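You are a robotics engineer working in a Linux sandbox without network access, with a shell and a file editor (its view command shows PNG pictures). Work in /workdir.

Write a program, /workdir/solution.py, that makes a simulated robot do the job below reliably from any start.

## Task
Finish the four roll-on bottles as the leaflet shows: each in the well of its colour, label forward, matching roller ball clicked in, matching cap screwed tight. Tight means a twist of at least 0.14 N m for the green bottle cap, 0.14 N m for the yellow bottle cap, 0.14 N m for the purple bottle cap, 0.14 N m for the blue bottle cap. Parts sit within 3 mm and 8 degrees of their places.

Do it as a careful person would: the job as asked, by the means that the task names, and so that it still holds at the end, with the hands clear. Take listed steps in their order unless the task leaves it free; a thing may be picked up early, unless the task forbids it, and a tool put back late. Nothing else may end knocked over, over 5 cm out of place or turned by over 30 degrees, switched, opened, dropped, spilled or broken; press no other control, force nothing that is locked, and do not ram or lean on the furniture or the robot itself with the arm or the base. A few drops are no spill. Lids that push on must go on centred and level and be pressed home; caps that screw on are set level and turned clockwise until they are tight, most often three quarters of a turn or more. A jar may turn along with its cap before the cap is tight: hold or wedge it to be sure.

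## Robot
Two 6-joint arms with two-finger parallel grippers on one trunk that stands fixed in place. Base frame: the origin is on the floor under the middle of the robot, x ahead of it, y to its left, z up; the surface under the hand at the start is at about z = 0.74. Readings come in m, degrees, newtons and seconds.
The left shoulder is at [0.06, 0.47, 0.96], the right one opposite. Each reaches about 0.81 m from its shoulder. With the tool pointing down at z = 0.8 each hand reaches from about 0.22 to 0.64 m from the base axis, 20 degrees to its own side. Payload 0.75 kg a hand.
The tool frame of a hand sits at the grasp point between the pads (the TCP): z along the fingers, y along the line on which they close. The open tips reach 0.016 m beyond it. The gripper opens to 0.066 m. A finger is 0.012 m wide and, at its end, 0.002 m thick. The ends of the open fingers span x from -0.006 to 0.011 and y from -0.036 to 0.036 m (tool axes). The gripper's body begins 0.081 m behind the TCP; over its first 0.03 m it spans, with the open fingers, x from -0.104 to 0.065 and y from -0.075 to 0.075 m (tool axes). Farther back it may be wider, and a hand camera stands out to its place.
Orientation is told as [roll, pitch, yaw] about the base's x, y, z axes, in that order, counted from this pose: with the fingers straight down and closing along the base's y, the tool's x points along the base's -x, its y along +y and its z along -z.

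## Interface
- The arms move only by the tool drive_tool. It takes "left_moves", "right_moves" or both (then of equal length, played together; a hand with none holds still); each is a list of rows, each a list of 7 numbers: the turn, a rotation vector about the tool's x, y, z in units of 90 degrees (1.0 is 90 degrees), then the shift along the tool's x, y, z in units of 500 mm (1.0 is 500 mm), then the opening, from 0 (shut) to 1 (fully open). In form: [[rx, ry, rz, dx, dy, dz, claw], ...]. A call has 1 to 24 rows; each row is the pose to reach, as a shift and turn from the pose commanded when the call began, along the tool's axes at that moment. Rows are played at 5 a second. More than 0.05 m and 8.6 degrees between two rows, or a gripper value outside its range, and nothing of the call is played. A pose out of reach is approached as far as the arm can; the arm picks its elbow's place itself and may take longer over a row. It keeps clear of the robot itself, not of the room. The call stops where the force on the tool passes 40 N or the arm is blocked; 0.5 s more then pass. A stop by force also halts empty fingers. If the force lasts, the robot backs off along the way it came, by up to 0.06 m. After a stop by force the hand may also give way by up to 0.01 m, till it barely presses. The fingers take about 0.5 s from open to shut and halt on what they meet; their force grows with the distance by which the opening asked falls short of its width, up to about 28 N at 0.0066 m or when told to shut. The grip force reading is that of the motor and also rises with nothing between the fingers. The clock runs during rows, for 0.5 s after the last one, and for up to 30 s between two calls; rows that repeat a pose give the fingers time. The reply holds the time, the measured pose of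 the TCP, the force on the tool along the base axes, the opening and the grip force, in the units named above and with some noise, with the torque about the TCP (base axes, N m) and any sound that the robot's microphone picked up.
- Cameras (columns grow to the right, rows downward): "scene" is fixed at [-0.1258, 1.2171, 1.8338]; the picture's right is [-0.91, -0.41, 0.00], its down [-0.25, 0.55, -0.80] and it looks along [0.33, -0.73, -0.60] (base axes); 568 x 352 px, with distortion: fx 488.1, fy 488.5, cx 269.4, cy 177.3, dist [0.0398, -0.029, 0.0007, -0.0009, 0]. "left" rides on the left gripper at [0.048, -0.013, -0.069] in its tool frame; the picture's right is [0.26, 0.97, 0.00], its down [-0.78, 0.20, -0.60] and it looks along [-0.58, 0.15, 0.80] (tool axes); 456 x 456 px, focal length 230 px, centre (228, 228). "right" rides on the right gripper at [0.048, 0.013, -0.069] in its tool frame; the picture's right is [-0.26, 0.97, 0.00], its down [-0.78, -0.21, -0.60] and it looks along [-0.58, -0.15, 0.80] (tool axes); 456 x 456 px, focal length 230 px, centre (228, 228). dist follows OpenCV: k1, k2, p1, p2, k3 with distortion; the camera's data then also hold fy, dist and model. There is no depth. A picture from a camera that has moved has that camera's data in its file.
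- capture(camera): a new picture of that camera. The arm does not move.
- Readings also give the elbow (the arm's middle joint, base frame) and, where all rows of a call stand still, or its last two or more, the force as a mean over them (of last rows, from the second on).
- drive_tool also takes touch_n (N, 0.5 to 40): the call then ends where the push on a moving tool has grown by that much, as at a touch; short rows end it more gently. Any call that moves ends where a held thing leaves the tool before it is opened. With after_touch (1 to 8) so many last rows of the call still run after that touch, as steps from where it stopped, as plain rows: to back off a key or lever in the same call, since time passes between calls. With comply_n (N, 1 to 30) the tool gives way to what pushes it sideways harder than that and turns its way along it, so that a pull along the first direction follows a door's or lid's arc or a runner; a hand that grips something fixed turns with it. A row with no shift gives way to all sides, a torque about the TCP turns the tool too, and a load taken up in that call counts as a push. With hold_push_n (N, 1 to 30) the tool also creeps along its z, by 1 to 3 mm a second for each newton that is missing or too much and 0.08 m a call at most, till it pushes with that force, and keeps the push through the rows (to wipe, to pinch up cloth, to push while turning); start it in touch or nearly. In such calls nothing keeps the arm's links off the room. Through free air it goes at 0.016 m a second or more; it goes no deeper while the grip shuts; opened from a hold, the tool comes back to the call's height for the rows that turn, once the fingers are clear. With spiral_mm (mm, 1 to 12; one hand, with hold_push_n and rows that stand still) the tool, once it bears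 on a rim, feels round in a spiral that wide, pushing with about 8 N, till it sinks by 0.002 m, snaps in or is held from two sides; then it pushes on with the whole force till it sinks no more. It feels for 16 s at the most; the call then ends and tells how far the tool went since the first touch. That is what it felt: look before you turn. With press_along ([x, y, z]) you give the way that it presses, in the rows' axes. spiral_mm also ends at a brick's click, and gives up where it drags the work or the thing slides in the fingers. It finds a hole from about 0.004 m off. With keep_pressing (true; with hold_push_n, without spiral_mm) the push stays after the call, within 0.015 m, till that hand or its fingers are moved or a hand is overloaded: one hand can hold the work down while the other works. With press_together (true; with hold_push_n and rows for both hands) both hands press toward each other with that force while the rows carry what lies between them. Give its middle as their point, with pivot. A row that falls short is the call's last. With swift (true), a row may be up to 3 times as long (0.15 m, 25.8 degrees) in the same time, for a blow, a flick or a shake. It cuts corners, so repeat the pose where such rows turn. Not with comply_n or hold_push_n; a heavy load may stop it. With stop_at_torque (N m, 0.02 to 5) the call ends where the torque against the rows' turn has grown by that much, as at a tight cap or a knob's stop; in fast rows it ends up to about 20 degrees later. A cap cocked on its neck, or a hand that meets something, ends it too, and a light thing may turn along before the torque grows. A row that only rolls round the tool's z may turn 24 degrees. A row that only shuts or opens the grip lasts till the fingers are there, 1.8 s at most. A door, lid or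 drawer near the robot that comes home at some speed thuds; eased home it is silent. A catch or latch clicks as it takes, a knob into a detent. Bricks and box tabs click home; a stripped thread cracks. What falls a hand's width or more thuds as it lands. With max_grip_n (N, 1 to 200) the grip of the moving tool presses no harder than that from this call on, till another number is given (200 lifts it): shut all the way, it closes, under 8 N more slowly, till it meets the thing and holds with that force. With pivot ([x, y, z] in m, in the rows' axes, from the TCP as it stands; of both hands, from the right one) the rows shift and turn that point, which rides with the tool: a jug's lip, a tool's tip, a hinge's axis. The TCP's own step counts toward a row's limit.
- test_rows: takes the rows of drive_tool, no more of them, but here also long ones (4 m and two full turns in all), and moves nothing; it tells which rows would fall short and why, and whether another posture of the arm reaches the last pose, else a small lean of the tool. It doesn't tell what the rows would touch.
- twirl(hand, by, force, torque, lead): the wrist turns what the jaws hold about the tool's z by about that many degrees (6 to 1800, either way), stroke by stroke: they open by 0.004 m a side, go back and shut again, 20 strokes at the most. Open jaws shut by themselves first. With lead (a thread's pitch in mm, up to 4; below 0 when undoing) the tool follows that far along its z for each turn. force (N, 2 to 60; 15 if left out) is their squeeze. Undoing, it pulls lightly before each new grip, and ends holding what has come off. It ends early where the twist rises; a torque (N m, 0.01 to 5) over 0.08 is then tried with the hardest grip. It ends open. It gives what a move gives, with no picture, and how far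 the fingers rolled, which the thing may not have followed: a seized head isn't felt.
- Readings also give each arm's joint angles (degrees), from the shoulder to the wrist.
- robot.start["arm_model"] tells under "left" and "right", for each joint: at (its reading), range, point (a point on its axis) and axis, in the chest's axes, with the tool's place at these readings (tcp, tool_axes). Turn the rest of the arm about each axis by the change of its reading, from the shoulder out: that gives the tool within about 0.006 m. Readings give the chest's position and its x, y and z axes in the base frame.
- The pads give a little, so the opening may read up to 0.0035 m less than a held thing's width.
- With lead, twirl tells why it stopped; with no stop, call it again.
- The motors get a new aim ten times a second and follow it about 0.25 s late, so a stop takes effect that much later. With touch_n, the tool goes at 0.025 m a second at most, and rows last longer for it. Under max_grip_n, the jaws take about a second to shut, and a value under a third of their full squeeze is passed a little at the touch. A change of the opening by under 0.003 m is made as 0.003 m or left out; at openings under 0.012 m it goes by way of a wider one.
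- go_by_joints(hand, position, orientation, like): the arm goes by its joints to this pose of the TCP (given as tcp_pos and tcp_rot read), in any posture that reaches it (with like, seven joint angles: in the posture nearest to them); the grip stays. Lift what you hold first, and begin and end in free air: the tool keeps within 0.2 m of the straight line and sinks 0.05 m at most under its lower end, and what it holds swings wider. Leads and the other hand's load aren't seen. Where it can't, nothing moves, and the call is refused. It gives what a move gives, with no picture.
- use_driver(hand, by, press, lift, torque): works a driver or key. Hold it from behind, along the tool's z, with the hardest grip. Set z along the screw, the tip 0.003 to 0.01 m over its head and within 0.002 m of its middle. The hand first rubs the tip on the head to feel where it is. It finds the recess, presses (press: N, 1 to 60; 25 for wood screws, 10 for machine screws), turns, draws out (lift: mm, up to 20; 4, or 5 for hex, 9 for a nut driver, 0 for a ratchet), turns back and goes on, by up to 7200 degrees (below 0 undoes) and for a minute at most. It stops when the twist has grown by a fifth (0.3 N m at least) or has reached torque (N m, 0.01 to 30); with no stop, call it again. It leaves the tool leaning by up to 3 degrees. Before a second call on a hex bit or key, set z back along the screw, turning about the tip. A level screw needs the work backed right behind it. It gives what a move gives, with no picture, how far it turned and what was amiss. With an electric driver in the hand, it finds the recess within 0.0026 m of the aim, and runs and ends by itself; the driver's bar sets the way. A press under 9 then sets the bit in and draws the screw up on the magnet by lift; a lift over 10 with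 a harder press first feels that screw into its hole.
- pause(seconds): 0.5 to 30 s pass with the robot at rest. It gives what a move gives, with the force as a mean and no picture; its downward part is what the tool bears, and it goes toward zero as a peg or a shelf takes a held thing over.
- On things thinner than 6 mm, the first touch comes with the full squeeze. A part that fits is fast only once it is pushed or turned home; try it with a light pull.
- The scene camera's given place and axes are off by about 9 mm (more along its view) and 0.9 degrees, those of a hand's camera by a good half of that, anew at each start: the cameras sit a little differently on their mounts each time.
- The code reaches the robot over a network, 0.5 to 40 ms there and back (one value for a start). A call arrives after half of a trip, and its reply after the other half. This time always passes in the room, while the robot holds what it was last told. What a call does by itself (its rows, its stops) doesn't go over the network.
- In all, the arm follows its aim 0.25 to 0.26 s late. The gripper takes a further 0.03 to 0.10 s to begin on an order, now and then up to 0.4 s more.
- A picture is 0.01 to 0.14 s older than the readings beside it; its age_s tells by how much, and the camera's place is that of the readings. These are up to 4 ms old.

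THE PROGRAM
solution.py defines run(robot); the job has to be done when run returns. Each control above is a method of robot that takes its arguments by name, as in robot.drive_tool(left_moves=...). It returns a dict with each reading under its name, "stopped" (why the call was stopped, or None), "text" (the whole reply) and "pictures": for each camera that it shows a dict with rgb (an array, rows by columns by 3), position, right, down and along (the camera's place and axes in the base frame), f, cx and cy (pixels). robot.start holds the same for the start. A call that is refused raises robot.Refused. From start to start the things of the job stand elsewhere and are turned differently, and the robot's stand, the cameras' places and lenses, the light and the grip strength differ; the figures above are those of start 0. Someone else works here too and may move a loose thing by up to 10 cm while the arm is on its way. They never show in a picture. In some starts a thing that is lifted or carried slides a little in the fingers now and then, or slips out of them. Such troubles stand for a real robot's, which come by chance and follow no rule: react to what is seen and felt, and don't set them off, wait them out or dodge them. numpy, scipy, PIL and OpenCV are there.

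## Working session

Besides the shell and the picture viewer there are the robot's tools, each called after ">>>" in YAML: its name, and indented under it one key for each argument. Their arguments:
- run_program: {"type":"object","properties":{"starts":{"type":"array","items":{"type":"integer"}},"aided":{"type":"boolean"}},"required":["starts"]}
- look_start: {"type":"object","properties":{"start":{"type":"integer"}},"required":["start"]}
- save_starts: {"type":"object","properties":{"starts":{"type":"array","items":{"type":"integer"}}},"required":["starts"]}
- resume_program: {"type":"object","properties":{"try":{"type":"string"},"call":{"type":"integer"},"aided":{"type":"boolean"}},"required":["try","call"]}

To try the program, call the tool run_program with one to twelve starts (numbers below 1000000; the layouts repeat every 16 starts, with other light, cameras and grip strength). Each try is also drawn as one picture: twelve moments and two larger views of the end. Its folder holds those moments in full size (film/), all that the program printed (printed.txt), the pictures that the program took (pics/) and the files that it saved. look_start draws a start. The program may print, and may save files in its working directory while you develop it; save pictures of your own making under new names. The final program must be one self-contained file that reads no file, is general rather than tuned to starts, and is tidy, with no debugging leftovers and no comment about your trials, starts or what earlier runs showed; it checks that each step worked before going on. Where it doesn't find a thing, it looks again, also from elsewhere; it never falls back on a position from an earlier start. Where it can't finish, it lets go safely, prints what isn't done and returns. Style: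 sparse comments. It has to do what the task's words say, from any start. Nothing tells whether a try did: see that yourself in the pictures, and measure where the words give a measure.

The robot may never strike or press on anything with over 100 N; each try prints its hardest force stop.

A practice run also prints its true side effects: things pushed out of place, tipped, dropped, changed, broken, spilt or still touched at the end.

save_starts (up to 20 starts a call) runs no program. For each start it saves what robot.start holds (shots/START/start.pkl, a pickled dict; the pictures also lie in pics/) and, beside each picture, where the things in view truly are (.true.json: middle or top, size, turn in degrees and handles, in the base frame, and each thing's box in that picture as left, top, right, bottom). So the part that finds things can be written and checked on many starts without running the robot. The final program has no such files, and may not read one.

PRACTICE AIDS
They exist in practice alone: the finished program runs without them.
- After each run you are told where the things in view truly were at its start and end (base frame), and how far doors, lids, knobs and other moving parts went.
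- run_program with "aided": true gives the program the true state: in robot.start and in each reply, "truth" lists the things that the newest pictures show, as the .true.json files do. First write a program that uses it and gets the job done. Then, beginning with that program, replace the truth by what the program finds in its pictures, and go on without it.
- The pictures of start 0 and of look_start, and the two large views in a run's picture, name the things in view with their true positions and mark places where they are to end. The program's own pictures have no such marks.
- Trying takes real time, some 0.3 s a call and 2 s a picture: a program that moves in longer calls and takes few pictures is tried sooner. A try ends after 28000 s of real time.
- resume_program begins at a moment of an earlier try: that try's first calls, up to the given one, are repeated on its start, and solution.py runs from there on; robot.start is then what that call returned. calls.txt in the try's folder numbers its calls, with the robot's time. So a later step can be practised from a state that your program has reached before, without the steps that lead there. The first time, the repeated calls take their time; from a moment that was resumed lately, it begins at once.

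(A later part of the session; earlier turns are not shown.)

```bash
cd /workdir && cat src/a_geo.py src/b_vis.py src/c_things.py
```

```text
"""Finishes four roll-on bottles: bottles into the rack, rollers clicked in, caps screwed tight."""
import contextlib
import itertools

import cv2
import numpy as np
from scipy.spatial.transform import Rotation

COLOURS = ('green', 'yellow', 'purple', 'blue')
TABLE = 0.74
MM = 0.001
DEG = np.pi / 180
UP = np.array([0., 0., 1.])


class Trouble(Exception):
    """A step did not work."""


class Changed(Trouble):
    """A thing is not where it was."""


class Stopped(Trouble):
    """The robot ended a move early."""


# ---------------------------------------------------------------- geometry

def rot_x(a):
    c, s = np.cos(a), np.sin(a)
    return np.array([[1., 0, 0], [0, c, -s], [0, s, c]])


def rot_y(a):
    c, s = np.cos(a), np.sin(a)
    return np.array([[c, 0, s], [0, 1., 0], [-s, 0, c]])


def rot_z(a):
    c, s = np.cos(a), np.sin(a)
    return np.array([[c, -s, 0], [s, c, 0], [0, 0, 1.]])


def turn(vector):
    return cv2.Rodrigues(np.asarray(vector, float))[0]


def pose(R=None, p=(0, 0, 0)):
    T = np.eye(4)
    T[:3, 3] = p
    if R is not None:
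        T[:3, :3] = R
    return T


def inv(T):
    return pose(T[:3, :3].T, -T[:3, :3].T @ T[:3, 3])


def apply(T, points):
    return np.asarray(points) @ T[:3, :3].T + T[:3, 3]


def clearance(T, points):
    return apply(T, points)[:, 2].min() - TABLE


def shifted(T, by):
    return pose(T[:3, :3], T[:3, 3] + by)


def slid(T, toward):
    """T, shifted and turned on the level to match toward."""
    M = toward[:3, :3] @ T[:3, :3].T
    return pose(rot_z(np.arctan2(M[1, 0] - M[0, 1], M[0, 0] + M[1, 1])) @ T[:3, :3], [*toward[:2, 3], T[2, 3]])


def twist(x):
    return pose(turn(x[3:6]), x[:3])


def untwist(T):
    return np.concatenate([T[:3, 3], Rotation.from_matrix(T[:3, :3]).as_rotvec()])


def angle(A, B):
    return norm(untwist(inv(A) @ B)[3:])


def norm(v):
    return float(np.linalg.norm(v))


def unit(v):
    return np.asarray(v) / (norm(v) + 1e-12)


def wrap(a, period=2 * np.pi):
    return (a + period / 2) % period - period / 2


def heading(v):
    return np.arctan2(v[1], v[0])


def ramp(x, a, b):
    return np.clip((x - a) / (b - a), 0, 1)


def tilt(T):
    return float(np.arccos(np.clip(T[2, 2], -1, 1)))


def box(x, y, z):
    """Corners of a box whose extents are given in mm."""
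    return np.array(list(itertools.product(x, y, z)), float) * MM


def lathe(*profile, n=32):
    """Points of a round body whose (radius, height) pairs are given in mm."""
    a = np.arange(n) * 2 * np.pi / n
    return np.vstack([np.column_stack([r * np.cos(a), r * np.sin(a), np.full(n, z)]) for r, z in profile]) * MM


# ---------------------------------------------------------------- kinematics

DOWN = np.diag([-1., 1., -1.])
SIDES = {'left': 1, 'right': -1}
UPPER_ARM, ELBOW_BEND = np.hypot(0.3, 0.05955), np.arctan2(0.05955, 0.3)
FOREARM, HAND = 0.3, 0.1997


def facing(yaw, lean=0., roll=0.):
    """Tool axes with the fingers leaning toward the heading yaw and the camera behind them."""
    return rot_z(yaw) @ rot_x(roll) @ rot_y(-lean) @ DOWN


def lean_of(tool):
    return np.pi - tilt(tool)


def forward(shoulder, q):
    """The tool's pose and the elbow's place at the joint angles q."""
    waist = rot_z(q[0])
    elbow = shoulder + waist @ rot_y(q[1] + ELBOW_BEND)[:, 2] * UPPER_ARM
    forearm = waist @ rot_y(q[1] + q[2])
    R = forearm @ rot_z(q[3]) @ rot_y(q[4]) @ rot_z(q[5])
    return pose(R, elbow + forearm[:, 2] * FOREARM + R[:, 2] * HAND), elbow


def backward(shoulder, T):
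    """The joint angles for a tool pose; out of reach, the arm is stretched toward it."""
    w = T[:3, 3] - T[:3, 2] * HAND - shoulder
    waist = heading(w)
    bend = np.arccos(np.clip((w @ w - UPPER_ARM ** 2 - FOREARM ** 2) / (2 * UPPER_ARM * FOREARM), -1, 1))
    upper = np.arctan2(np.hypot(w[0], w[1]), w[2]) - np.arctan2(FOREARM * np.sin(bend),
                                                                UPPER_ARM + FOREARM * np.cos(bend))
    M = (rot_z(waist) @ rot_y(upper + bend)).T @ T[:3, :3]
    return np.array([waist, upper - ELBOW_BEND, bend + ELBOW_BEND, np.arctan2(M[1, 2], M[0, 2]),
                     np.arccos(np.clip(M[2, 2], -1, 1)), np.arctan2(M[2, 1], -M[2, 0])])


# ---------------------------------------------------------------- pictures

WOOD = np.array([0.32, -0.46])
MOUNTS = {'left': pose(turn(np.radians([-31.15, -23.98, 72.42])), [0.0478, -0.0127, -0.069]),
          'right': pose(turn(np.radians([-25.7, -33.37, 100.8])), [0.0478, 0.0127, -0.069])}
BLADE = np.array([[8.09, 0.3, 15.56], [7.9, 1.93, 15.97], [-1.49, 0, 14.31], [18.69, 24.43, -36.39],
                  [-27.33, 7.26, -57.08], [18, 5.5, -37.8], [-1.3, 1, 13.8]]) * MM
KNUCKLE = np.array([[18, 5, -34], [25, 5, -41], [25, 26, -41], [19, 26, -35], [20, 6, -62], [20, 27, -62],
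                    [-27, 7, -53], [-27, 7, -62], [-27, 26, -62], [25, 6, -52], [25, 27, -52]]) * MM


def jaws(shape, width):
    return [(shape + [0, width / 2, 0]) * [1, sign, 1] for sign in (-1, 1)]


def sample(image, uv):
    uv = uv.astype(np.float32)
    return cv2.remap(image, uv[..., 0], uv[..., 1], cv2.INTER_LINEAR, borderMode=cv2.BORDER_REPLICATE)


class View:
    """A hand camera's picture; u and v are its log colour ratios, balanced on the wooden table."""

    def __init__(self, picture, arm=None, joints=None, width=0.066):
        self.rgb = np.asarray(picture['rgb'], np.float32)
        self.f, self.centre = picture['f'], np.array([picture['cx'], picture['cy']]) - 0.5
        self.arm, self.joints, self.width = arm, joints, width
        smooth = cv2.GaussianBlur(self.rgb, (0, 0), 0.7)
        log = np.log(smooth + 4)
        u, v, self.value = log[..., 0] - log[..., 1], log[..., 2] - log[..., 1], smooth.max(2)
        wood = (abs(u - WOOD[0] - 0.03) < 0.15) & (abs(v - WOOD[1]) < 0.25) & (self.value > 60)
        self.wood = np.array([np.median(u[wood]), np.median(v[wood])]) if wood.mean() > 0.05 else WOOD
        cast = np.clip(self.wood - WOOD, -0.1, 0.1) * 0.7
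        self.u, self.v = (u - cast[0]).astype(np.float32), (v - cast[1]).astype(np.float32)
        self.scores = {}

    @property
    def tool(self):
        return self.arm.tool_at(self.joints)

    @property
    def camera(self):
        return self.tool @ self.arm.mount

    def fingers(self):
        back = inv(self.arm.mount)
        return [apply(back, jaw) for shape in (BLADE, KNUCKLE) for jaw in jaws(shape, self.width)]

    def score(self, name):
        if name not in self.scores:
            u, v, value = self.u, self.v, self.value
            if name == 'green':
                m = np.minimum(ramp(u + 0.06 * v, 0.1, -0.1), ramp(v - 0.3 * u, -0.15, -0.35)) * ramp(value, 14, 30)
            elif name == 'blue':
                m = np.minimum(ramp(u + 0.3 * v, 0.02, -0.14), ramp(v, -0.34, -0.16)) * ramp(value, 20, 38)
            elif name == 'purple':
                m = np.minimum(ramp(u, 0.04, 0.18), ramp(v + 1.2 * u, 0.2, 0.52))
                m = np.minimum(m, ramp(u - 0.6 * v, 0.72, 0.54)) * ramp(value, 20, 38)
            elif name == 'yellow':
                m = np.minimum(ramp(u + 0.1 * v, 0.48, 0.34), ramp(u, -0.02, 0.1))
                m = np.minimum(m, ramp(v + 0.9 * (u - 0.28), -0.62, -0.92)) * ramp(value, 30, 55)
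            else:
                m = -0.8 * np.log(value + 10)
            self.scores[name] = m.astype(np.float32)
        return self.scores[name]

    def project(self, points):
        return points[..., :2] / np.maximum(points[..., 2:], 1e-3) * self.f + self.centre

    def within(self, uv, margin=3):
        return ((uv > margin) & (uv < np.array(self.value.shape[::-1]) - 1 - margin)).all(-1)

    def on_plane(self, uv, height, camera):
        ray = camera[:3, :3] @ np.append((uv - self.centre) / self.f, 1)
        return camera[:3, 3] + ray * (height - camera[2, 3]) / min(ray[2], -1e-3)

    def mask(self, shapes, grow=0):
        m = np.zeros(self.value.shape, np.uint8)
        for shape in shapes:
            if shape[:, 2].min() > 0.002:
                cv2.fillConvexPoly(m, np.round(Hull(self, shape).uv).astype(np.int32), 1)
        return cv2.dilate(m, np.ones((2 * grow + 1,) * 2, np.uint8)) > 0


class Hull:
    """The outline of a convex shape in a picture."""

    def __init__(self, view, shape):
        uv = view.project(shape)
        order = cv2.convexHull(uv.astype(np.float32), returnPoints=False)[:, 0]
        self.points, self.uv = shape[order], uv[order]
        edge = np.roll(self.uv, -1, 0) - self.uv
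        self.lengths = np.linalg.norm(edge, axis=1) + 1e-9
        self.normals = np.column_stack([edge[:, 1], -edge[:, 0]]) / self.lengths[:, None]

    def holds(self, uv, margin=0.):
        return (uv @ self.normals.T - (self.uv * self.normals).sum(1) < margin).all(1)

    def samples(self, step):
        ends = np.concatenate([[0], np.cumsum(self.lengths)])
        along = np.arange(step / 2, min(ends[-1], 4000), step)
        k = np.searchsorted(ends, along) - 1
        a = along - ends[k]
        sharp = (self.normals * np.roll(self.normals, 1, 0)).sum(1) < 0.8
        keep = ~(sharp[k] & (a < 1.2) | np.roll(sharp, -1)[k] & (self.lengths[k] - a < 1.2))
        a = (a / self.lengths[k])[:, None]
        start, end = self.points[k], np.roll(self.points, -1, 0)[k]
        a = a * start[:, 2:] / (a * start[:, 2:] + (1 - a) * end[:, 2:])
        return (start * (1 - a) + end * a)[keep], self.normals[k][keep]


def outline(view, shapes, covers, step=2.):
    """Points (camera frame) and picture normals on the visible border of a union of convex shapes."""
    hulls = [Hull(view, shape) for shape in shapes if shape[:, 2].min() > 0.01]
    covers = [Hull(view, shape) for shape in covers if shape[:, 2].min() > 0.002]
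    rows = [np.zeros((0, 5))]
    for hull in hulls:
        points, normals = hull.samples(step)
        uv = view.project(points)
        keep = view.within(uv)
        for other in hulls:
            if other is not hull:
                keep &= ~other.holds(uv + 0.6 * normals, 0.3)
        for cover in covers:
            keep &= ~cover.holds(uv, 2.5)
        rows.append(np.hstack([points, normals])[keep])
    rows = np.vstack(rows)
    return rows[:, :3], rows[:, 3:]


def find_edges(view, name, uv, normals, reach):
    """How far along each normal the colour ends, and how clear that edge is."""
    half = int(2 * reach)
    t = np.arange(-half - 6, half + 7) * 0.5
    total = np.cumsum(sample(view.score(name), uv[:, None] + t[:, None] * normals[:, None]), 1)
    i = np.arange(6, 2 * half + 7)
    fall = (total[:, i - 1] - total[:, i - 5] - total[:, i + 4] + total[:, i]) / 4
    best = np.argmax(fall * (1 - 0.35 * (t[i] / reach) ** 2), 1)
    offset, fine = t[i][best], np.arange(-12, 13) * 0.25
    for _ in range(2):
        profile = sample(view.rgb, uv[:, None] + (offset[:, None] + fine)[..., None] * normals[:, None])
        contrast = profile[:, 2:6].mean(1) - profile[:, -6:-2].mean(1)
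        level = np.einsum('ntc,nc->nt', profile, contrast)
        slope = np.maximum(level[:, :-2] - level[:, 2:], 0)[:, 3:-3] ** 2
        offset = offset + (slope * fine[4:-4]).sum(1) / (slope.sum(1) + 1e-9)
    strength = np.linalg.norm(contrast, axis=1) / (profile.mean((1, 2)) + 40)
    return offset, ramp(fall[np.arange(len(uv)), best], 0.2, 0.45) * ramp(strength, 0.04, 0.15)


class Fit:
    """Moves a rigid model until its outline lies on the picture's colour edges.

    model(T) lists (colour, shapes, covers) in the camera frame for the model's pose T there. The guess
    is trusted to spread (three shifts, three turns) along axes, given in the camera frame. The outline
    may be swollen or stretched by about slack pixels.
    """

    def __init__(self, view, model, guess, spread, axes=None, start=None, reaches=(6, 4, 3, 2), slack=0.2):
        self.T = guess if start is None else start
        self.good = self.seen = self.shown = 0.
        self.axes = np.eye(3) if axes is None else axes
        prior = np.diag(np.append(spread, [slack] * 3) ** -2.)
        for reach in reaches:
            found = self.measure(view, model, reach)
            if found is None:
                return
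            J, offset, clear = found
            back = np.append(self.difference(guess), [0] * 3)
            x, scale = np.zeros(9), max(0.5, 0.3 * reach)
            for _ in range(6):
                weight = clear / (1 + ((offset - J @ x) / scale) ** 2) ** (2 if reach <= 3 else 1) / (1.4 * scale) ** 2
                data = J.T @ (J * weight[:, None])
                x = np.linalg.solve(data + prior, J.T @ (weight * offset) + prior @ back)
            self.T = pose(turn(self.axes @ x[3:6]) @ self.T[:3, :3], self.T[:3, 3] + self.axes @ x[:3])
        error = offset - J @ x
        hits = clear * np.exp(-0.5 * (error / 0.8) ** 4)
        self.good, self.seen, self.shown = hits.mean(), 2 * hits.sum(), 2 * len(hits)
        pull = J.T @ (weight * error)
        share = data[:6, 6:] @ np.linalg.inv((data + prior)[6:, 6:])
        self.information = data[:6, :6] - share @ data[6:, :6]
        self.pull = pull[:6] - share @ (pull - prior @ x)[6:]

    def difference(self, T):
        """The shift and turn from the fitted pose to T, along the fit's axes."""
        spin = Rotation.from_matrix(T[:3, :3] @ self.T[:3, :3].T).as_rotvec()
        return np.concatenate([(T[:3, 3] - self.T[:3, 3]) @ self.axes, spin @ self.axes])

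    def measure(self, view, model, reach):
        rows = []
        for name, shapes, covers in model(self.T):
            points, normals = outline(view, shapes, covers)
            if len(points):
                g = np.column_stack([normals, -(normals * points[:, :2]).sum(1) / points[:, 2]]) * view.f / points[:, 2:]
                rows.append(np.column_stack([g @ self.axes, np.cross(points - self.T[:3, 3], g) @ self.axes,
                                             normals ** 2, 1.4 * normals.prod(1),
                                             *find_edges(view, name, view.project(points), normals, reach)]))
        if sum(map(len, rows)) < 8:
            return None
        rows = np.vstack(rows)
        return rows[:, :9], rows[:, 9], rows[:, 10]


def best_shift(view, model, T, shifts, blur=1.5):
    """Of the shifts (camera frame), the one that puts the model's outline best on its colour's edge."""
    total = np.zeros(len(shifts))
    for name, shapes, covers in model(T):
        points, normals = outline(view, shapes, covers, 5.)
        if len(points):
            uv, score = view.project(points + shifts[:, None]), cv2.GaussianBlur(view.score(name), (0, 0), blur)
            total += np.clip(sample(score, uv - 2.5 * normals) - sample(score, uv + 2.5 * normals), -0.1, 0.6).sum(1)
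    return shifted(T, shifts[np.argmax(total)])


def lattice(reach, step):
    ticks = [np.arange(-r, r + 1e-9, step) for r in np.broadcast_to(reach, 3)]
    return np.stack(np.meshgrid(*ticks), -1).reshape(-1, 3)


def find_mount(views, side):
    """The camera's true place on the hand, from where it sees the open fingers."""
    first = views[0]
    mean = View(dict(rgb=np.mean([view.rgb for view in views], 0), f=first.f,
                     cx=first.centre[0] + 0.5, cy=first.centre[1] + 0.5))
    pairs = list(zip(jaws(BLADE, first.width), jaws(KNUCKLE, first.width)))

    def model(T):
        return [('dark', [apply(T, blade)], [apply(T, knuckle)]) for blade, knuckle in pairs]

    guess = inv(MOUNTS[side])
    start = best_shift(mean, model, guess, lattice(18 * MM, 1.5 * MM))
    fit = Fit(mean, model, guess, [5 * MM] * 3 + [0.3 * DEG] * 3, start=start, reaches=(6, 4, 3, 2, 2))
    return inv(fit.T), fit.good


# ---------------------------------------------------------------- the things

PITCH, RACK_TOP, WELL_Y, WELL_FLOOR = 55.0, 32.2, 6.0, 10.0
BOTTLE_HEIGHT = 74.0
RACK_HALF = np.array([118, 38]) * MM
SEAT_HEIGHTS = {'roller': BOTTLE_HEIGHT + 3.67, 'cap': BOTTLE_HEIGHT + 6}
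PATCHES = [box([x - 15.27, x + 15.27], [-33.3, -15.7], [RACK_TOP]) for x in (np.arange(4) - 1.5) * PITCH]
SLEEVE = [np.array([[x, y, z] for x, y in ((14.4, -14.8), (14.8, -14.4), (14.8, 14.4), (14.4, 14.8))
                    for z in (5.4, 51.5)]) @ rot_z(k * np.pi / 2).T * MM for k in range(4)]
WELL_WALLS = [box([15.5], [-17, 17], [0, RACK_TOP]) @ rot_z(k * np.pi / 2).T for k in range(4)]
BODIES = {
    'rack': [box([-118, 118], [-38, 38], [0, RACK_TOP])],
    'bottle': [box([-15, 15], [-15, 15], [0, 57]), lathe((9, 57), (9, BOTTLE_HEIGHT), n=12)],
    'roller': [lathe((5.24, -11.5), (6.34, -10.08), (6.34, -3.67)), lathe((8.7, -3.67), (8.7, -2)),
               lathe((7.92, -2), (7.92, 6.16), (5.58, 8.44))],
    'cap': [lathe((12.5, -16.5), (12.5, 15.3), (11.2, 16.5))],
}
BALL = lathe((4.6, 8.5), (3.6, 10.3), (1.5, 11.5), n=12)
WIDTHS = {'bottle': 30 * MM, 'roller': 16.5 * MM, 'cap': 25 * MM}
NECK = 18 * MM
LENGTHS = {'roller': 23 * MM, 'cap': 33 * MM}
MIDDLES = {'bottle': 28.45 * MM}
# How a thing can rest on the table, as the height of its middle and its tilt; the usual way comes first.
STANCES = {'rack': [(0, 0)], 'patch': [(RACK_TOP, 0)], 'bottle': [(28.45, 0), (15, 90)],
           'roller': [(8.6, 95), (11.5, 0)], 'cap': [(12.5, 90), (16.5, 0)]}


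def resting(kind, x, y, yaw, stance=0):
    """The pose of a thing with its middle over x, y; a lying one's z runs from its foot to its head, along yaw."""
    R = rot_z(yaw) @ rot_y(STANCES[kind][stance % 2][1] * DEG)
    return pose(R, [x, y, level_of(kind, stance)]) @ pose(None, -MIDDLES.get(kind, 0) * UP)


def level_of(kind, stance):
    """The height of a resting thing's middle; stances 2 and 3 are stances 0 and 1 on top of the rack."""
    return TABLE + (STANCES[kind][stance % 2][0] + RACK_TOP * (stance > 1)) * MM


def leaning_in_well(well, side, slope):
    """The pose of a bottle that has one edge in a well and leans over that well's side."""
    edge = np.array([15.5 - 31 * np.sin(slope) ** 2, 0, RACK_TOP - WELL_FLOOR - 15.5 * np.sin(2 * slope)]) * MM
    return well @ pose(rot_z(side * np.pi / 2)) @ pose(rot_y(slope), edge) @ pose(None, [-15 * MM, 0, 0])


def seen_faces(T):
    eye = inv(T)[:3, 3]
    return [k for k in range(4) if rot_z(k * np.pi / 2)[:, 0] @ eye > 0.025]


class Thing:
    """The rack, a bottle (label on its -y), a roller or a cap. state: lost, loose, held or fitted."""

    def __init__(self, kind, colour=None, T=None):
        self.kind, self.colour, self.T = kind, colour, T
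        self.state = 'lost' if T is None else 'loose'
        self.clues = []

    def __str__(self):
        return f'{self.colour} {self.kind}' if self.colour else self.kind

    @property
    def place(self):
        return self.T[:3, 3]

    @property
    def middle(self):
        return apply(self.T, MIDDLES.get(self.kind, 0) * UP)

    @property
    def lying(self):
        return abs(self.T[2, 2]) < 0.7

    @property
    def yaw(self):
        return heading(self.T[:3, 2 if self.lying else 0])

    def model(self, covers):
        """Its coloured parts for a Fit."""
        def parts(T):
            if self.kind == 'rack':
                return [(colour, [apply(T, patch)], covers) for colour, patch in zip(COLOURS, PATCHES)]
            shapes = [SLEEVE[k] for k in seen_faces(T)] if self.kind == 'bottle' else BODIES[self.kind]
            if self.kind == 'roller' and self.state != 'held' and self.place[2] > TABLE + BOTTLE_HEIGHT * MM:
                shapes = shapes[1:]
            own = [apply(T, BALL)] if self.kind == 'roller' and T[:3, 2] @ unit(T[:3, 3]) < 0.3 else []
            return [(self.colour, [apply(T, shape) for shape in shapes], covers + own)]
        return parts


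COMPASS = np.array([[np.cos(a), np.sin(a)] for a in np.arange(24) * np.pi / 12])
GUESSES = {('patch', 0): range(0, 180, 10), ('bottle', 0): range(0, 90, 10), ('bottle', 1): range(0, 180, 10),
           ('roller', 0): range(0, 360, 15), ('roller', 1): [0], ('cap', 0): range(0, 180, 10), ('cap', 1): [0]}


def blobs(view, colour):
    """The colour's blobs as (middle, extent in each direction, whether that extent is in sight)."""
    hidden = view.mask(view.fingers(), 3)
    mask = ((view.score(colour) > 0.5) & ~hidden).astype(np.uint8)
    mask = cv2.morphologyEx(mask, cv2.MORPH_CLOSE, np.ones((3, 3)))
    beside = cv2.dilate(hidden.astype(np.uint8), np.ones((5, 5))) > 0
    for contour in cv2.findContours(mask, cv2.RETR_EXTERNAL, cv2.CHAIN_APPROX_NONE)[0]:
        if cv2.contourArea(contour) > 45:
            uv = contour[:, 0]
            cut = beside[uv[:, 1], uv[:, 0]] | ~view.within(uv, 1)
            reach = (uv - uv.mean(0)) @ COMPASS.T
            whole = ~((reach > reach.max(0) - 0.7) & cut[:, None]).any(0)
            if whole.mean() > 0.6:
                yield uv.mean(0), reach.max(0) + 0.4, whole


def match_blob(view, camera, kind, stance, middle, extent, whole):
    """The kind's resting pose that best explains a blob, as (misfit, x, y, yaw)."""
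    level = level_of(kind, stance)
    spot, back = view.on_plane(middle, level, camera), inv(camera)
    best = (np.inf, 0, 0, 0)
    if not (0.15 < spot[0] < 0.8 and abs(spot[1]) < 0.55 and norm(spot - camera[:3, 3]) < 0.5):
        return best
    for yaw in np.radians(GUESSES[kind, stance % 2]):
        T = back @ resting(kind, spot[0], spot[1], yaw, stance)
        shapes = ([PATCHES[0] - PATCHES[0].mean(0)] if kind == 'patch' else
                  [SLEEVE[k] for k in seen_faces(T)] if kind == 'bottle' else BODIES[kind])
        if shapes:
            shown = ((view.project(apply(T, np.vstack(shapes))) - middle) @ COMPASS.T).max(0)
            A, size = np.column_stack([COMPASS, shown])[whole], shown.mean()
            x = np.linalg.solve(A.T @ A, A.T @ (extent - shown)[whole])
            form = np.std(A @ x - (extent - shown)[whole])
            misfit = np.hypot(form / (0.3 + 0.025 * size), x[2] / (0.07 + 0.5 / size))
            if misfit < best[0]:
                best = (misfit, *view.on_plane(middle + x[:2], level, camera)[:2], yaw)
    return best


class Hint:
    """What a blob in a picture may be."""

    def __init__(self, view, kind, stance, colour, weight, x, y, yaw):
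        self.view, self.kind, self.stance, self.colour, self.weight = view, kind, stance, colour, weight
        self.place, self.yaw = np.array([x, y]), yaw


def hints_in(view, colours=COLOURS, stances=(0,)):
    camera, hints = view.camera, []
    keys = [('patch', 0), *itertools.product(WIDTHS, stances)]
    for colour in colours:
        for middle, extent, whole in blobs(view, colour):
            matches = {key: match_blob(view, camera, *key, middle, extent, whole) for key in keys}
            limit = min(3., min(match[0] for match in matches.values()) + 1)
            trust = min(1., extent.mean() / 12) * whole.mean() ** 2
            hints += [Hint(view, *key, colour, trust * np.exp(-misfit ** 2 / 4), *where)
                      for key, (misfit, *where) in matches.items() if misfit < limit]
    return hints


def clusters(hints, radius):
    """Groups of hints at one place, the weightiest first."""
    groups = []
    while hints:
        near = [[b for b in hints if norm(a.place - b.place) < radius] for a in hints]
        groups.append(max(near, key=lambda group: sum(hint.weight for hint in group)))
        hints = [hint for hint in hints if hint not in groups[-1]]
    return groups


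def rack_from(hints, radius):
    """The rack's pose on which most of the coloured patches agree, and those patches."""
    patches = [hint for hint in hints if hint.kind == 'patch']
    middles = np.array([PATCHES[COLOURS.index(hint.colour)].mean(0) for hint in patches])
    best = (0, None, [])
    for (i, a), (j, b) in itertools.combinations(enumerate(patches), 2):
        gap = middles[j] - middles[i]
        if a.view is b.view and gap[0] and abs(norm(b.place - a.place) / norm(gap) - 1) < 0.12:
            yaw = heading(b.place - a.place) - heading(gap)
            T = resting('rack', *(a.place - (rot_z(yaw) @ middles[i])[:2]), yaw)
            near = [hint for hint, at in zip(patches, apply(T, middles)) if norm(hint.place - at[:2]) < radius]
            weight = sum(hint.weight for hint in near) * len({hint.colour for hint in near})
            if weight > best[0]:
                best = (weight, T, near)
    return best[1:]


def label_clue(view, bottle, T, hidden):
    """For each face of the bottle, evidence for (above 0) or against its bearing the label."""
    clue, eye = np.zeros(4), inv(T)[:3, 3]
    grid = np.array([[14.8, y, z] for z in range(12, 47) for y in range(-11, 12)]) * MM
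    score, level = view.score(bottle.colour), view.rgb.min(2)
    for k in range(4):
        points = grid @ rot_z(k * np.pi / 2).T
        frontal = unit(eye - points.mean(0)) @ rot_z(k * np.pi / 2)[:, 0]
        uv = view.project(apply(T, points)).reshape(35, 23, 2)
        shown = (view.within(uv) & (sample(hidden, uv) < 0.5)).all(1)
        if frontal < 0.25 or not shown[13:25].all():
            continue
        rows = np.log(sample(level, uv).mean(1) + 8)
        plain = shown & (sample(score, uv).mean(1) > 0.7)
        if plain.sum() >= 6:
            band = np.convolve(rows, np.ones(5) / 5, 'same')[13:22].max() - np.percentile(rows[plain], 30)
            size = frontal * view.f * 8 * MM / norm(eye)
            clue[k] = ramp(size, 1.5, 5) * np.clip((band - 0.2) / 0.1, -1.3, 2)
    return clue


def neck_clue(view, T, covers):
    """Evidence that a bottle at T (camera frame) has its neck where that pose puts it."""
    neck = apply(T, lathe((8.5, 60), (8.5, BOTTLE_HEIGHT), n=16))
    points, normals = outline(view, [neck], covers + [apply(T, BODIES['bottle'][0])], 1.)
    if len(points) < 8:
        return 0.
    across = np.log(sample(view.rgb, view.project(points)[:, None] + np.arange(-4, 5)[:, None] * normals[:, None]) + 8)
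    edge = np.median(np.linalg.norm(across[:, 3:] - across[:, :-3], axis=2).max(1))
    return ramp(len(points), 8, 40) * np.clip((edge - 0.55) / 0.3, -1.2, 1.2)


def opening_clue(view, cap, T, hidden):
    """Evidence that the cap is open at its -z end (above 0) or at the other; a hollow darkens toward its near rim."""
    eye = inv(T)[:3, 3]
    end = np.sign(eye[2])
    frontal = unit(eye - [0, 0, end * 0.0165])[2] * end
    points = lathe(*[(r, end * 16.5) for r in (3, 5, 6.5, 8, 11.3)], n=24)
    uv = view.project(apply(T, points))[None]
    if frontal < 0.3 or not (view.within(uv) & (sample(hidden, uv) < 0.5)).all():
        return 0.
    level = np.log(sample(view.rgb, uv)[0, :-24].mean(1) + 8)
    slope = np.polyfit(points[:-24, :2] @ unit(eye[:2]) / (20 * MM), level, 1)[0]
    size = frontal * view.f * 20 * MM / norm(eye)
    return end * ramp(size, 7, 18) * np.clip((slope + 0.15) / 0.3, -2, 1.5)
```

```bash
cd /workdir && cat src/d_world.py src/e_arm.py
```

```text
# ---------------------------------------------------------------- the table and the arms' errors

ARM_ERRORS = np.concatenate([[2 * DEG] * 6, [5 * MM] * 3, [0.5 * DEG] * 3, [1.5 * MM] * 3, [0.6 * DEG] * 3])
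VIEW_ERRORS = np.array([0.4 * MM] * 3 + [0.1 * DEG] * 3)
ON_TABLE = np.array([4 * MM, 4 * MM, 2 * MM, 1 * DEG, 1 * DEG, 15 * DEG])
CLOSE_UP = np.array([4 * MM, 4 * MM, 0.5 * MM, 0.4 * DEG, 0.4 * DEG, 15 * DEG])
SEATED = np.array([1.5 * MM, 1.5 * MM, 4 * MM, 2 * DEG, 2 * DEG, 3 * DEG])
ASKEW = np.array([4 * MM, 4 * MM, 4 * MM, 10 * DEG, 10 * DEG, 10 * DEG])
SETTLED = np.array([1 * MM, 1 * MM, 0.7 * MM, 0.4 * DEG, 0.4 * DEG, 0.4 * DEG])


class Sighting:
    """A thing's pose in one picture (camera frame), with the information that the picture gives on it."""

    def __init__(self, view, thing, T, information, pull):
        self.view, self.thing, self.T = view, thing, T
        values, vectors = np.linalg.eigh(information)
        keep = values > 1.
        self.root = np.sqrt(values[keep])[:, None] * vectors.T[keep]
        self.aim = vectors.T[keep] @ pull / np.sqrt(values[keep])


def bearing(hint, thing):
    """A hint as a sighting that tells only in which direction the thing lies."""
    camera = hint.view.camera
    spot = np.append(hint.place, level_of(hint.kind, 0))
    own = PATCHES[COLOURS.index(hint.colour)].mean(0) if hint.kind == 'patch' else MIDDLES.get(hint.kind, 0) * UP
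    lever = thing.T[:3, :3] @ own
    ray = spot - camera[:3, 3]
    across = np.eye(3) - np.outer(unit(ray), unit(ray))
    J = across @ np.hstack([np.eye(3), np.cross(lever, np.eye(3))]) * hint.view.f / norm(ray) / 1.5
    return Sighting(hint.view, thing, inv(camera) @ pose(thing.T[:3, :3], spot - lever), J.T @ J * hint.weight, np.zeros(6))


def adjust(arms, sightings, rounds=6):
    """Finds the arms' errors and the things' places that agree best with all sightings."""
    things = list(dict.fromkeys(s.thing for s in sightings))
    views = list(dict.fromkeys(s.view for s in sightings))
    spreads = ([ARM_ERRORS] * len(arms) + [VIEW_ERRORS] * len(views) + [[0.1, 0.1, 1.]] * len(things))
    ends = np.cumsum([0] + [len(spread) for spread in spreads])
    slots = {key: np.arange(a, b) for key, a, b in zip(arms + views + things, ends, ends[1:])}
    prior = np.concatenate(spreads) ** -2.
    slack = {view: np.zeros(6) for view in views}
    for scale in np.geomspace(20, 3, rounds):
        H, g, cameras = np.diag(prior), np.zeros(len(prior)), {}
        for arm in arms:
            g[slots[arm]] = -arm.errors * prior[slots[arm]]
        for view in views:
            g[slots[view]] = -slack[view] * prior[slots[view]]
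            C = view.camera
            moved = [view.arm.tool_at(view.joints, 1e-5 * e) @ view.arm.mount for e in np.eye(len(ARM_ERRORS))]
            J = np.array([[*(M - C)[:3, 3], *(M[:3, :3] @ C[:3, :3].T)[[2, 0, 1], [1, 2, 0]]] for M in moved]).T / 1e-5
            cameras[view] = pose(turn(slack[view][3:]) @ C[:3, :3], C[:3, 3] + slack[view][:3]), np.hstack([J, np.eye(6)])
        for s in sightings:
            camera, J = cameras[s.view]
            seen = camera @ s.T
            spin = Rotation.from_matrix(s.thing.T[:3, :3] @ seen[:3, :3].T).as_rotvec()
            error = s.root @ np.concatenate([s.thing.place - seen[:3, 3], spin]) - s.aim
            lever = np.eye(6)
            lever[:3, 3:] = np.cross(seen[:3, 3] - camera[:3, 3], np.eye(3))
            A = s.root @ np.hstack([-lever @ J, np.eye(6)[:, [0, 1, 5]]])
            columns = np.concatenate([slots[s.view.arm], slots[s.view], slots[s.thing]])
            s.weight = 1 / (1 + error @ error / scale ** 2)
            H[np.ix_(columns, columns)] += s.weight * A.T @ A
            g[columns] -= s.weight * A.T @ error
        step = np.linalg.solve(H, g)
        for arm in arms:
            arm.errors = arm.errors + step[slots[arm]]
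        for view in views:
            slack[view] = slack[view] + step[slots[view]]
        for thing in things:
            x, y, yaw = step[slots[thing]]
            thing.T = pose(rot_z(yaw) @ thing.T[:3, :3], thing.place + [x, y, 0])


class World:
    def __init__(self, arms):
        self.arms, self.room, self.bumps = arms, None, []
        self.rack = Thing('rack')
        self.parts = {(kind, colour): Thing(kind, colour) for kind in ('bottle', 'roller', 'cap') for colour in COLOURS}

    def known(self):
        return [thing for thing in [self.rack, *self.parts.values()] if thing.state != 'lost']

    def well(self, colour):
        return self.rack.T @ pose(None, np.array([(COLOURS.index(colour) - 1.5) * PITCH, WELL_Y, WELL_FLOOR]) * MM)

    def seat(self, thing):
        if thing.kind == 'bottle':
            return self.well(thing.colour)
        return pose(None, self.parts['bottle', thing.colour].place + SEAT_HEIGHTS[thing.kind] * MM * UP)

    def covers(self, view, thing, T):
        """The fingers and the things that may hide the thing at T or blend with it, in the camera frame."""
        back, shapes = inv(view.camera), view.fingers()
        middle = apply(back @ T, BODIES[thing.kind][0].mean(0))
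        for other in self.known():
            if other.kind == 'rack' and thing.kind != 'rack':
                shapes += self.rack_covers(view, thing, T)
            elif (other.kind, other.colour) != (thing.kind, thing.colour):
                parts = [apply(back @ other.T, shape) for shape in BODIES[other.kind]]
                shapes += [points for points in parts if thing.kind == 'rack' or norm(points.mean(0)) < norm(middle)]
        return shapes

    def rack_covers(self, view, thing, T):
        rack = inv(view.camera) @ self.rack.T
        if not self.in_rack(T[:3, 3]):
            eye, spot = inv(rack)[:2, 3], apply(inv(self.rack.T), T[:3, 3])[:2]
            behind = ((np.sign(spot) * (eye - spot) < 0) | (abs(spot) < RACK_HALF)).all()
            return [apply(rack, BODIES['rack'][0])] if behind else []
        if thing.kind != 'bottle' or clearance(T, BODIES['bottle'][0]) > (RACK_TOP - 2) * MM:
            return [apply(rack, PATCHES[COLOURS.index(thing.colour)])]
        well = min(map(self.well, COLOURS), key=lambda well: norm((well - T)[:2, 3]))
        well = T if tilt(T) < 12 * DEG else well
        sunk = inv(view.camera) @ shifted(well, (TABLE - well[2, 3]) * UP)
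        return [apply(sunk, WELL_WALLS[k]) for k in seen_faces(sunk)]

    def fit(self, view, thing, T=None, spread=ON_TABLE, search=0., axes=np.eye(3), across=(1, 1, 0)):
        """Fits the thing near the pose T (base frame) in one picture; None if it is out of view."""
        T = thing.T if T is None else T
        camera = view.camera
        guess = inv(camera) @ T
        middle = apply(guess, BODIES[thing.kind][0].mean(0))
        if middle[2] < 0.03 or not view.within(view.project(middle), -200 if thing.kind == 'rack' else -10):
            return None
        model, axes = thing.model(self.covers(view, thing, T)), camera[:3, :3].T @ axes
        start = best_shift(view, model, guess, lattice(search * np.array(across), search / 6) @ axes.T) if search else None
        slack = max(0.2, 0.25 * MM * view.f / norm(middle)) if thing.kind == 'bottle' else 0.2
        fit = Fit(view, model, guess, spread, axes, start, slack=slack)
        fit.pose = camera @ fit.T
        return fit

    def sight(self, view, thing):
        fit = self.fit(view, thing)
        if fit and fit.good > 0.6 and fit.seen > 25:
            return Sighting(view, thing, fit.T, fit.information, fit.pull)

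    def support(self, views, thing):
        """How well the pictures bear out the thing's pose, and the pose refined."""
        weights, moves = [], []
        for view in views:
            if norm(view.camera[:3, 3] - thing.place) < 0.45:
                fit = self.fit(view, thing, spread=ON_TABLE * 0.6)
                if fit and fit.good > 0.5:
                    level = slid(thing.T, fit.pose)
                    strain = norm(untwist(inv(level) @ fit.pose) / ([12 * MM] * 3 + [12 * DEG] * 3))
                    weights.append(min(fit.seen, 70) / 70 * ramp(fit.good, 0.5, 0.9) / (1 + strain ** 2))
                    moves.append(untwist(inv(thing.T) @ level))
        if not sum(weights):
            return 0., thing.T
        return sum(weights), thing.T @ twist(np.average(moves, 0, weights))

    def in_rack(self, place):
        return self.rack.T is not None and (abs(apply(inv(self.rack.T), [*place[:2], TABLE])[:2]) < RACK_HALF).all()

    def in_the_open(self, place):
        """Whether a place is neither on the rack nor behind a board, whose drawings look like parts."""
        boxes = self.room.boxes if self.room else []
        return not (self.in_rack(place) or any((abs(apply(inv(T), [*place, TABLE + 0.01])) < half).all() for T, half in boxes))

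    def rough_calibration(self, views):
        hints = [hint for view in views for hint in hints_in(view)]
        self.rack.T, patches = rack_from(hints, 0.03)
        if self.rack.T is None:
            raise Trouble('the rack is not in sight')
        sightings = [bearing(hint, self.rack) for hint in patches]
        for kind, colour in self.parts:
            own = [h for h in hints if (h.kind, h.colour) == (kind, colour) and not self.in_rack(h.place)]
            for group in clusters(own, 0.025)[:1]:
                thing = Thing(kind, colour, resting(kind, *group[0].place, 0))
                sightings += [bearing(hint, thing) for hint in group]
        adjust(self.arms, sightings)

    def discover(self, views, things, enough=0.9, fallen=False):
        """Looks for the things all over the pictures; a fallen one may rest in any way, also on the rack."""
        colours = [c for c in COLOURS if any(thing.colour in (c, None) for thing in things)]
        stances = range(4 if fallen else 1)
        hints = [hint for view in views for hint in hints_in(view, colours, stances)]
        for thing in things:
            if thing.kind == 'rack':
                poses = [T for T in rack_from(hints, 0.008)[:1] if T is not None]
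            else:
                poses = [T for stance in stances for T in self.candidates(hints, thing, stance)]
                poses += [T for T in self.perches(thing) if any(shows(view, thing, T) for view in views)] if fallen else []
            trials = [self.support(views, Thing(thing.kind, thing.colour, T)) for T in poses]
            support, T = max(trials, key=lambda trial: trial[0], default=(0, None))
            if support > enough:
                if thing.T is None or norm(thing.place - T[:3, 3]) > 3 * MM or abs(thing.T[:3, 2] @ T[:3, 2]) < 0.98:
                    thing.T, thing.clues = T, []
                thing.state = 'loose'

    def candidates(self, hints, thing, stance):
        rivals = [other.middle[:2] for other in self.known() if other is not thing and other.kind != 'rack']
        own = [h for h in hints if (h.kind, h.stance, h.colour) == (thing.kind, stance, thing.colour)
               and (self.in_rack if stance > 1 else self.in_the_open)(h.place)
               and all(norm(h.place - rival) > 0.012 for rival in rivals)]
        for group in clusters(own, 0.01)[:3]:
            place = np.average([hint.place for hint in group], 0, [hint.weight for hint in group])
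            yaws = [hint.yaw for hint in sorted(group, key=lambda hint: -hint.weight)[:3]]
            if thing.kind == 'roller' and stance % 2 == 0:
                yaws.append(yaws[0] + np.pi)
            yield from (resting(thing.kind, *place, yaw, stance) for yaw in set(yaws))

    def perches(self, thing):
        """Poses in which a thing may be though no blob tells of it: where it last rested, in a well or on its bottle."""
        if thing.T is not None:
            yield thing.T
        if thing.kind == 'bottle' and self.rack.state != 'lost':
            for well in map(self.well, COLOURS):
                if all(norm(other.place - well[:3, 3]) > 0.01 for other in self.known() if other.kind == 'bottle'):
                    yield well
                    yield from (leaning_in_well(well, k, slope * DEG) for k in range(4) for slope in range(18, 55, 6))
        elif thing.kind != 'bottle' and self.parts['bottle', thing.colour].state == 'fitted':
            yield self.seat(thing)

    def rack_shift(self, view, place):
        """How far the picture has the rack off its known pose at that place; 0 if it cannot tell."""
        fit = self.fit(view, self.rack, spread=SETTLED)
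        if fit and fit.shown > 70:
            return norm((apply(fit.pose @ inv(self.rack.T), place) - place)[:2]) if fit.good > 0.6 else np.inf
        fits = [self.fit(view, thing, spread=SETTLED) for thing in self.known()
                if thing.kind == 'bottle' and thing.state == 'fitted']
        return 0. if max([fit.good for fit in fits if fit and fit.shown > 120], default=1) > 0.4 else np.inf

    def near_seat(self, view, thing):
        """The pose in which the picture shows a fitted thing, or None, and whether that is its seat."""
        for spread, search, good in ((SEATED, 0, 0.6), (ASKEW, 0.024, 0.75)):
            fit = self.fit(view, thing, spread=spread, search=search, across=(0.25, 0.25, 1))
            if fit and fit.good > good and fit.seen > 40:
                seen = Thing(thing.kind, thing.colour, fit.pose)
                if thing.kind == 'bottle':
                    self.read_clues(view, seen, fit)
                off = inv(thing.T) @ seen.T
                aside = np.cross(seen.middle - thing.middle, unit(thing.middle - view.camera[:3, 3]))
                return seen.T, norm(aside) < 3.5 * MM and tilt(off) < 8 * DEG and (thing.kind != 'bottle' or off[0, 0] > 0.9)
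        return None, False

    def calibrate(self, views):
        for _ in range(2):
            sightings = [self.sight(view, thing) for view in views for thing in self.known()
                         if norm(view.camera[:3, 3] - thing.place) < 0.5]
            adjust(self.arms, [s for s in sightings if s])

    def read_clues(self, view, thing, fit=None):
        """Notes what the picture tells of the way a bottle or a cap faces, and turns the pose to suit."""
        turns = look_alikes(thing)
        fit = fit or self.fit(view, thing, spread=ON_TABLE * 0.5)
        if not turns or not fit or fit.good < 0.5:
            return
        covers = self.covers(view, thing, thing.T)
        hidden = view.mask(covers, 2).astype(np.float32)
        if thing.kind == 'cap':
            clue = opening_clue(view, thing, fit.T, hidden) * np.array([0.5, -0.5])
        elif thing.lying:
            clue = np.array([neck_clue(view, fit.T @ turned, covers) for turned in turns])
        else:
            clue = np.roll(label_clue(view, thing, fit.T, hidden), 1)
        thing.clues.append(clue)
        k = int(np.argmax(sum(thing.clues)))
        thing.clues = [np.roll(c, -k) for c in thing.clues]
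        thing.T = thing.T @ turns[k]


def shows(view, thing, T):
    """Whether the picture has the thing's colour where it would be at T."""
    uv = view.project(apply(inv(view.camera) @ T, 40 * MM * UP * (thing.kind == 'bottle')))
    patch = uv + np.vstack([COMPASS, 2 * COMPASS]) * 4
    return view.within(uv) and sample(view.score(thing.colour), patch[None]).mean() > 0.4


def look_alikes(thing):
    """The turns of a thing that leave its coloured outline the same."""
    if thing.kind == 'bottle' and not thing.lying:
        return [pose(rot_z(k * np.pi / 2)) for k in range(4)]
    if thing.kind in ('bottle', 'cap'):
        return [pose(), pose(rot_x(np.pi), 2 * MIDDLES.get(thing.kind, 0) * UP)]
    return []


def certainty(thing):
    """By how much the thing's pose leads the best of its look-alikes."""
    if not look_alikes(thing):
        return np.inf
    return sum(thing.clues)[0] - sum(thing.clues)[1:].max() if thing.clues else 0.


# ---------------------------------------------------------------- an arm

OPEN = 0.066
ROW_SHIFT, ROW_TURN = 0.046, 8.2 * DEG
FRICTION = np.radians([0.1, 0.3, 0.45, 0.15, 0.18, 0.12])
SAG = np.radians([0, 1.45, 1.2, 0, 0, 0])
GIVE = np.radians([0.4, 0.25, 0.33, 0.87, 0.36, 6.2])


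def camera_pose(picture):
    axes = np.column_stack([picture['right'], picture['down'], picture['along']])
    return pose(Rotation.from_matrix(axes).as_matrix(), picture['position'])


def between(A, B, share):
    return A @ twist(untwist(inv(A) @ B) * share)


def steps(A, B, shift, spin=ROW_TURN):
    x = untwist(inv(A) @ B)
    count = int(np.ceil(max(norm(x[:3]) / shift, norm(x[3:]) / spin, 1e-6)))
    return [A @ twist(x * k / count) for k in range(1, count + 1)]


class Arm:
    """Moves in true poses: it allows for the errors of its readings and for its soft, rubbing joints."""

    def __init__(self, robot, side):
        self.robot, self.side = robot, side
        self.shoulder = np.array(robot.start['chest position']) + [0.06, 0.47 * SIDES[side], 0]
        self.errors, self.mount = np.zeros(len(ARM_ERRORS)), MOUNTS[side]
        self.sounds = ''
        self.note(robot.start)
        self.told_mount = inv(self.read) @ camera_pose(robot.start['pictures'][side])
        self.aim, self.goal, self.in_step = self.read, self.joints, False
        self.way, self.trim, self.opening = np.zeros(6), np.zeros(6), OPEN
        self.held = self.grasp = self.least_width = self.taken_from = None

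    def note(self, reply):
        self.reply = reply
        R = Rotation.from_euler('xyz', reply[f'{self.side}_tcp_rot'], degrees=True).as_matrix() @ DOWN
        self.read = pose(R, reply[f'{self.side}_tcp_pos'])
        self.joints = backward(self.shoulder, self.read)
        self.width = reply[f'{self.side}_gripper_width']
        self.force = np.array(reply[f'{self.side}_ft_force'])
        self.sounds += ''.join(line for line in reply['text'].splitlines() if line.startswith('heard'))

    def tool_at(self, joints, extra=0):
        e = self.errors + extra
        return shifted(twist(e[6:12]) @ forward(np.zeros(3), joints + e[:6])[0] @ twist(e[12:]), self.shoulder)

    def joints_for(self, T):
        e = self.errors
        return backward(np.zeros(3), inv(twist(e[6:12])) @ shifted(T, -self.shoulder) @ inv(twist(e[12:]))) - e[:6]

    @property
    def tool(self):
        return self.tool_at(self.joints)

    def order(self, joints, sag=1.):
        """The pose to command so that the joints come to rest at these angles."""
        T, elbow = forward(np.zeros(3), joints)
        wrist, out = T[:3, 3] - T[:3, 2] * HAND, rot_z(joints[0])[:, 0]
        beyond = (1.25 * (wrist - elbow) + 0.072 * T[:3, 2]) @ out
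        load = np.array([0, beyond + 2 * elbow @ out, beyond, 0, 0, 0])
        lag = self.way * (FRICTION + [0, 0.65 * DEG * abs(load[1]), 0, 0, 0, 0])
        return forward(self.shoulder, joints - sag * load * SAG + lag + self.trim)[0]

    def play(self, aims, **options):
        """Commands the poses, one a row."""
        while aims:
            rows, turned, last = [], 0., self.aim
            for aim in aims[:24]:
                turned += angle(last, aim)
                if turned > 170 * DEG:
                    break
                x, last = untwist(inv(self.aim) @ aim), aim
                rows.append([*map(float, x[3:] / (np.pi / 2)), *map(float, x[:3] / 0.5), self.opening / OPEN])
            self.note(self.robot.drive_tool(**{f'{self.side}_moves': rows}, **options))
            self.aim, aims = last, aims[len(rows):]
            stopped, short = self.reply['stopped'], 'out of reach' in self.reply['text']
            if stopped or short or 'spiral_mm' in options:
                self.lose_step()
            if stopped:
                self.note(self.robot.pause(seconds=1.))
            self.check_hold()
            if stopped or short and aims:
                raise Stopped(stopped or 'out of reach')

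    def check_hold(self):
        thing = self.held
        if thing and self.width < self.least_width:
            thing.T = resting(thing.kind, *(self.tool @ self.grasp)[:2, 3], 0)
            thing.state, thing.clues, self.held, self.grasp = 'lost', [], None, None
            raise Changed(f'the {thing} slipped out of the fingers')

    def lose_step(self):
        """The robot has changed the commanded pose; it is guessed until the next free move resets it."""
        self.goal, self.trim, self.way = self.joints, np.zeros(6), np.zeros(6)
        self.aim, self.in_step = self.order(self.joints, 0.77), False

    def regain_step(self, joints=None):
        self.goal = self.goal if joints is None else joints
        aim = self.order(self.goal)
        angles = np.insert(self.goal / DEG, 2, 0) * np.where([1, 0, 0, 0, 1, 0, 1], -SIDES[self.side], 1)
        rpy = Rotation.from_matrix(aim[:3, :3] @ DOWN).as_euler('xyz', degrees=True)
        self.note(self.robot.go_by_joints(hand=self.side, position=aim[:3, 3].tolist(), orientation=rpy.tolist(),
                                          like=angles.tolist()))
        self.aim, self.in_step = aim, True

    def follow(self, path, shift=ROW_SHIFT, rest=1, **options):
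        """Moves through a list of joint angles, with rows of at most shift."""
        aims, last = [self.aim], self.joints
        for joints in path:
            moves = abs(joints - last) > 0.04 * DEG
            self.way, last = np.where(moves, np.sign(joints - last), self.way), np.where(moves, joints, last)
            self.goal = joints
            aims += steps(aims[-1], self.order(joints), shift)
        self.play(aims[1:] + aims[-1:] * rest, **options)

    def line(self, start, end, shift=0.02):
        return [self.joints_for(T) for T in steps(start, end, shift)]

    def move(self, T, speed=0.1, learn=0.):
        """Moves straight to T; later moves make up for the share learn of what it then lacks."""
        self.follow(self.line(self.tool_at(self.goal), T, speed / 5), min(ROW_SHIFT, 0.4 * speed))
        self.trim = np.clip(self.trim + learn * (self.goal - self.joints), -3 * DEG, 3 * DEG)

    def jacobian(self, joints):
        T = self.tool_at(joints)
        moved = [self.tool_at(joints + 1e-6 * e) for e in np.eye(6)]
        return np.array([[*(M - T)[:3, 3], *(M[:3, :3] @ T[:3, :3].T)[[2, 0, 1], [1, 2, 0]]] for M in moved]).T / 1e-6

    def press(self, T, push, point):
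        """Strains the joints so that the tool, held at T, pushes straight down on the point."""
        joints, force = self.joints_for(T), -push * UP
        self.follow([joints + GIVE * (self.jacobian(joints).T @ [*force, *np.cross(point - T[:3, 3], force)])], 0.005, 2)

    def relax(self):
        self.move(self.tool, 0.03)

    def seek_hole(self):
        """Feels round with the held thing, which bears on a rim, until it sinks in."""
        with contextlib.suppress(Stopped):
            self.play([self.aim] * 10, hold_push_n=8, spiral_mm=5, press_along=(-self.aim[2, :3]).tolist())

    def open_to(self, width, rest=3, **options):
        self.opening = float(np.clip(width, 0, OPEN))
        self.play([self.aim] * rest, **options)

    def look(self):
        picture = self.robot.capture(camera=self.side)['pictures'][self.side]
        self.joints = backward(self.shoulder, camera_pose(picture) @ inv(self.told_mount))
        view = View(picture, self, self.joints, self.width)
        if self.held:
            self.held.T = view.tool @ self.grasp
        return view
```

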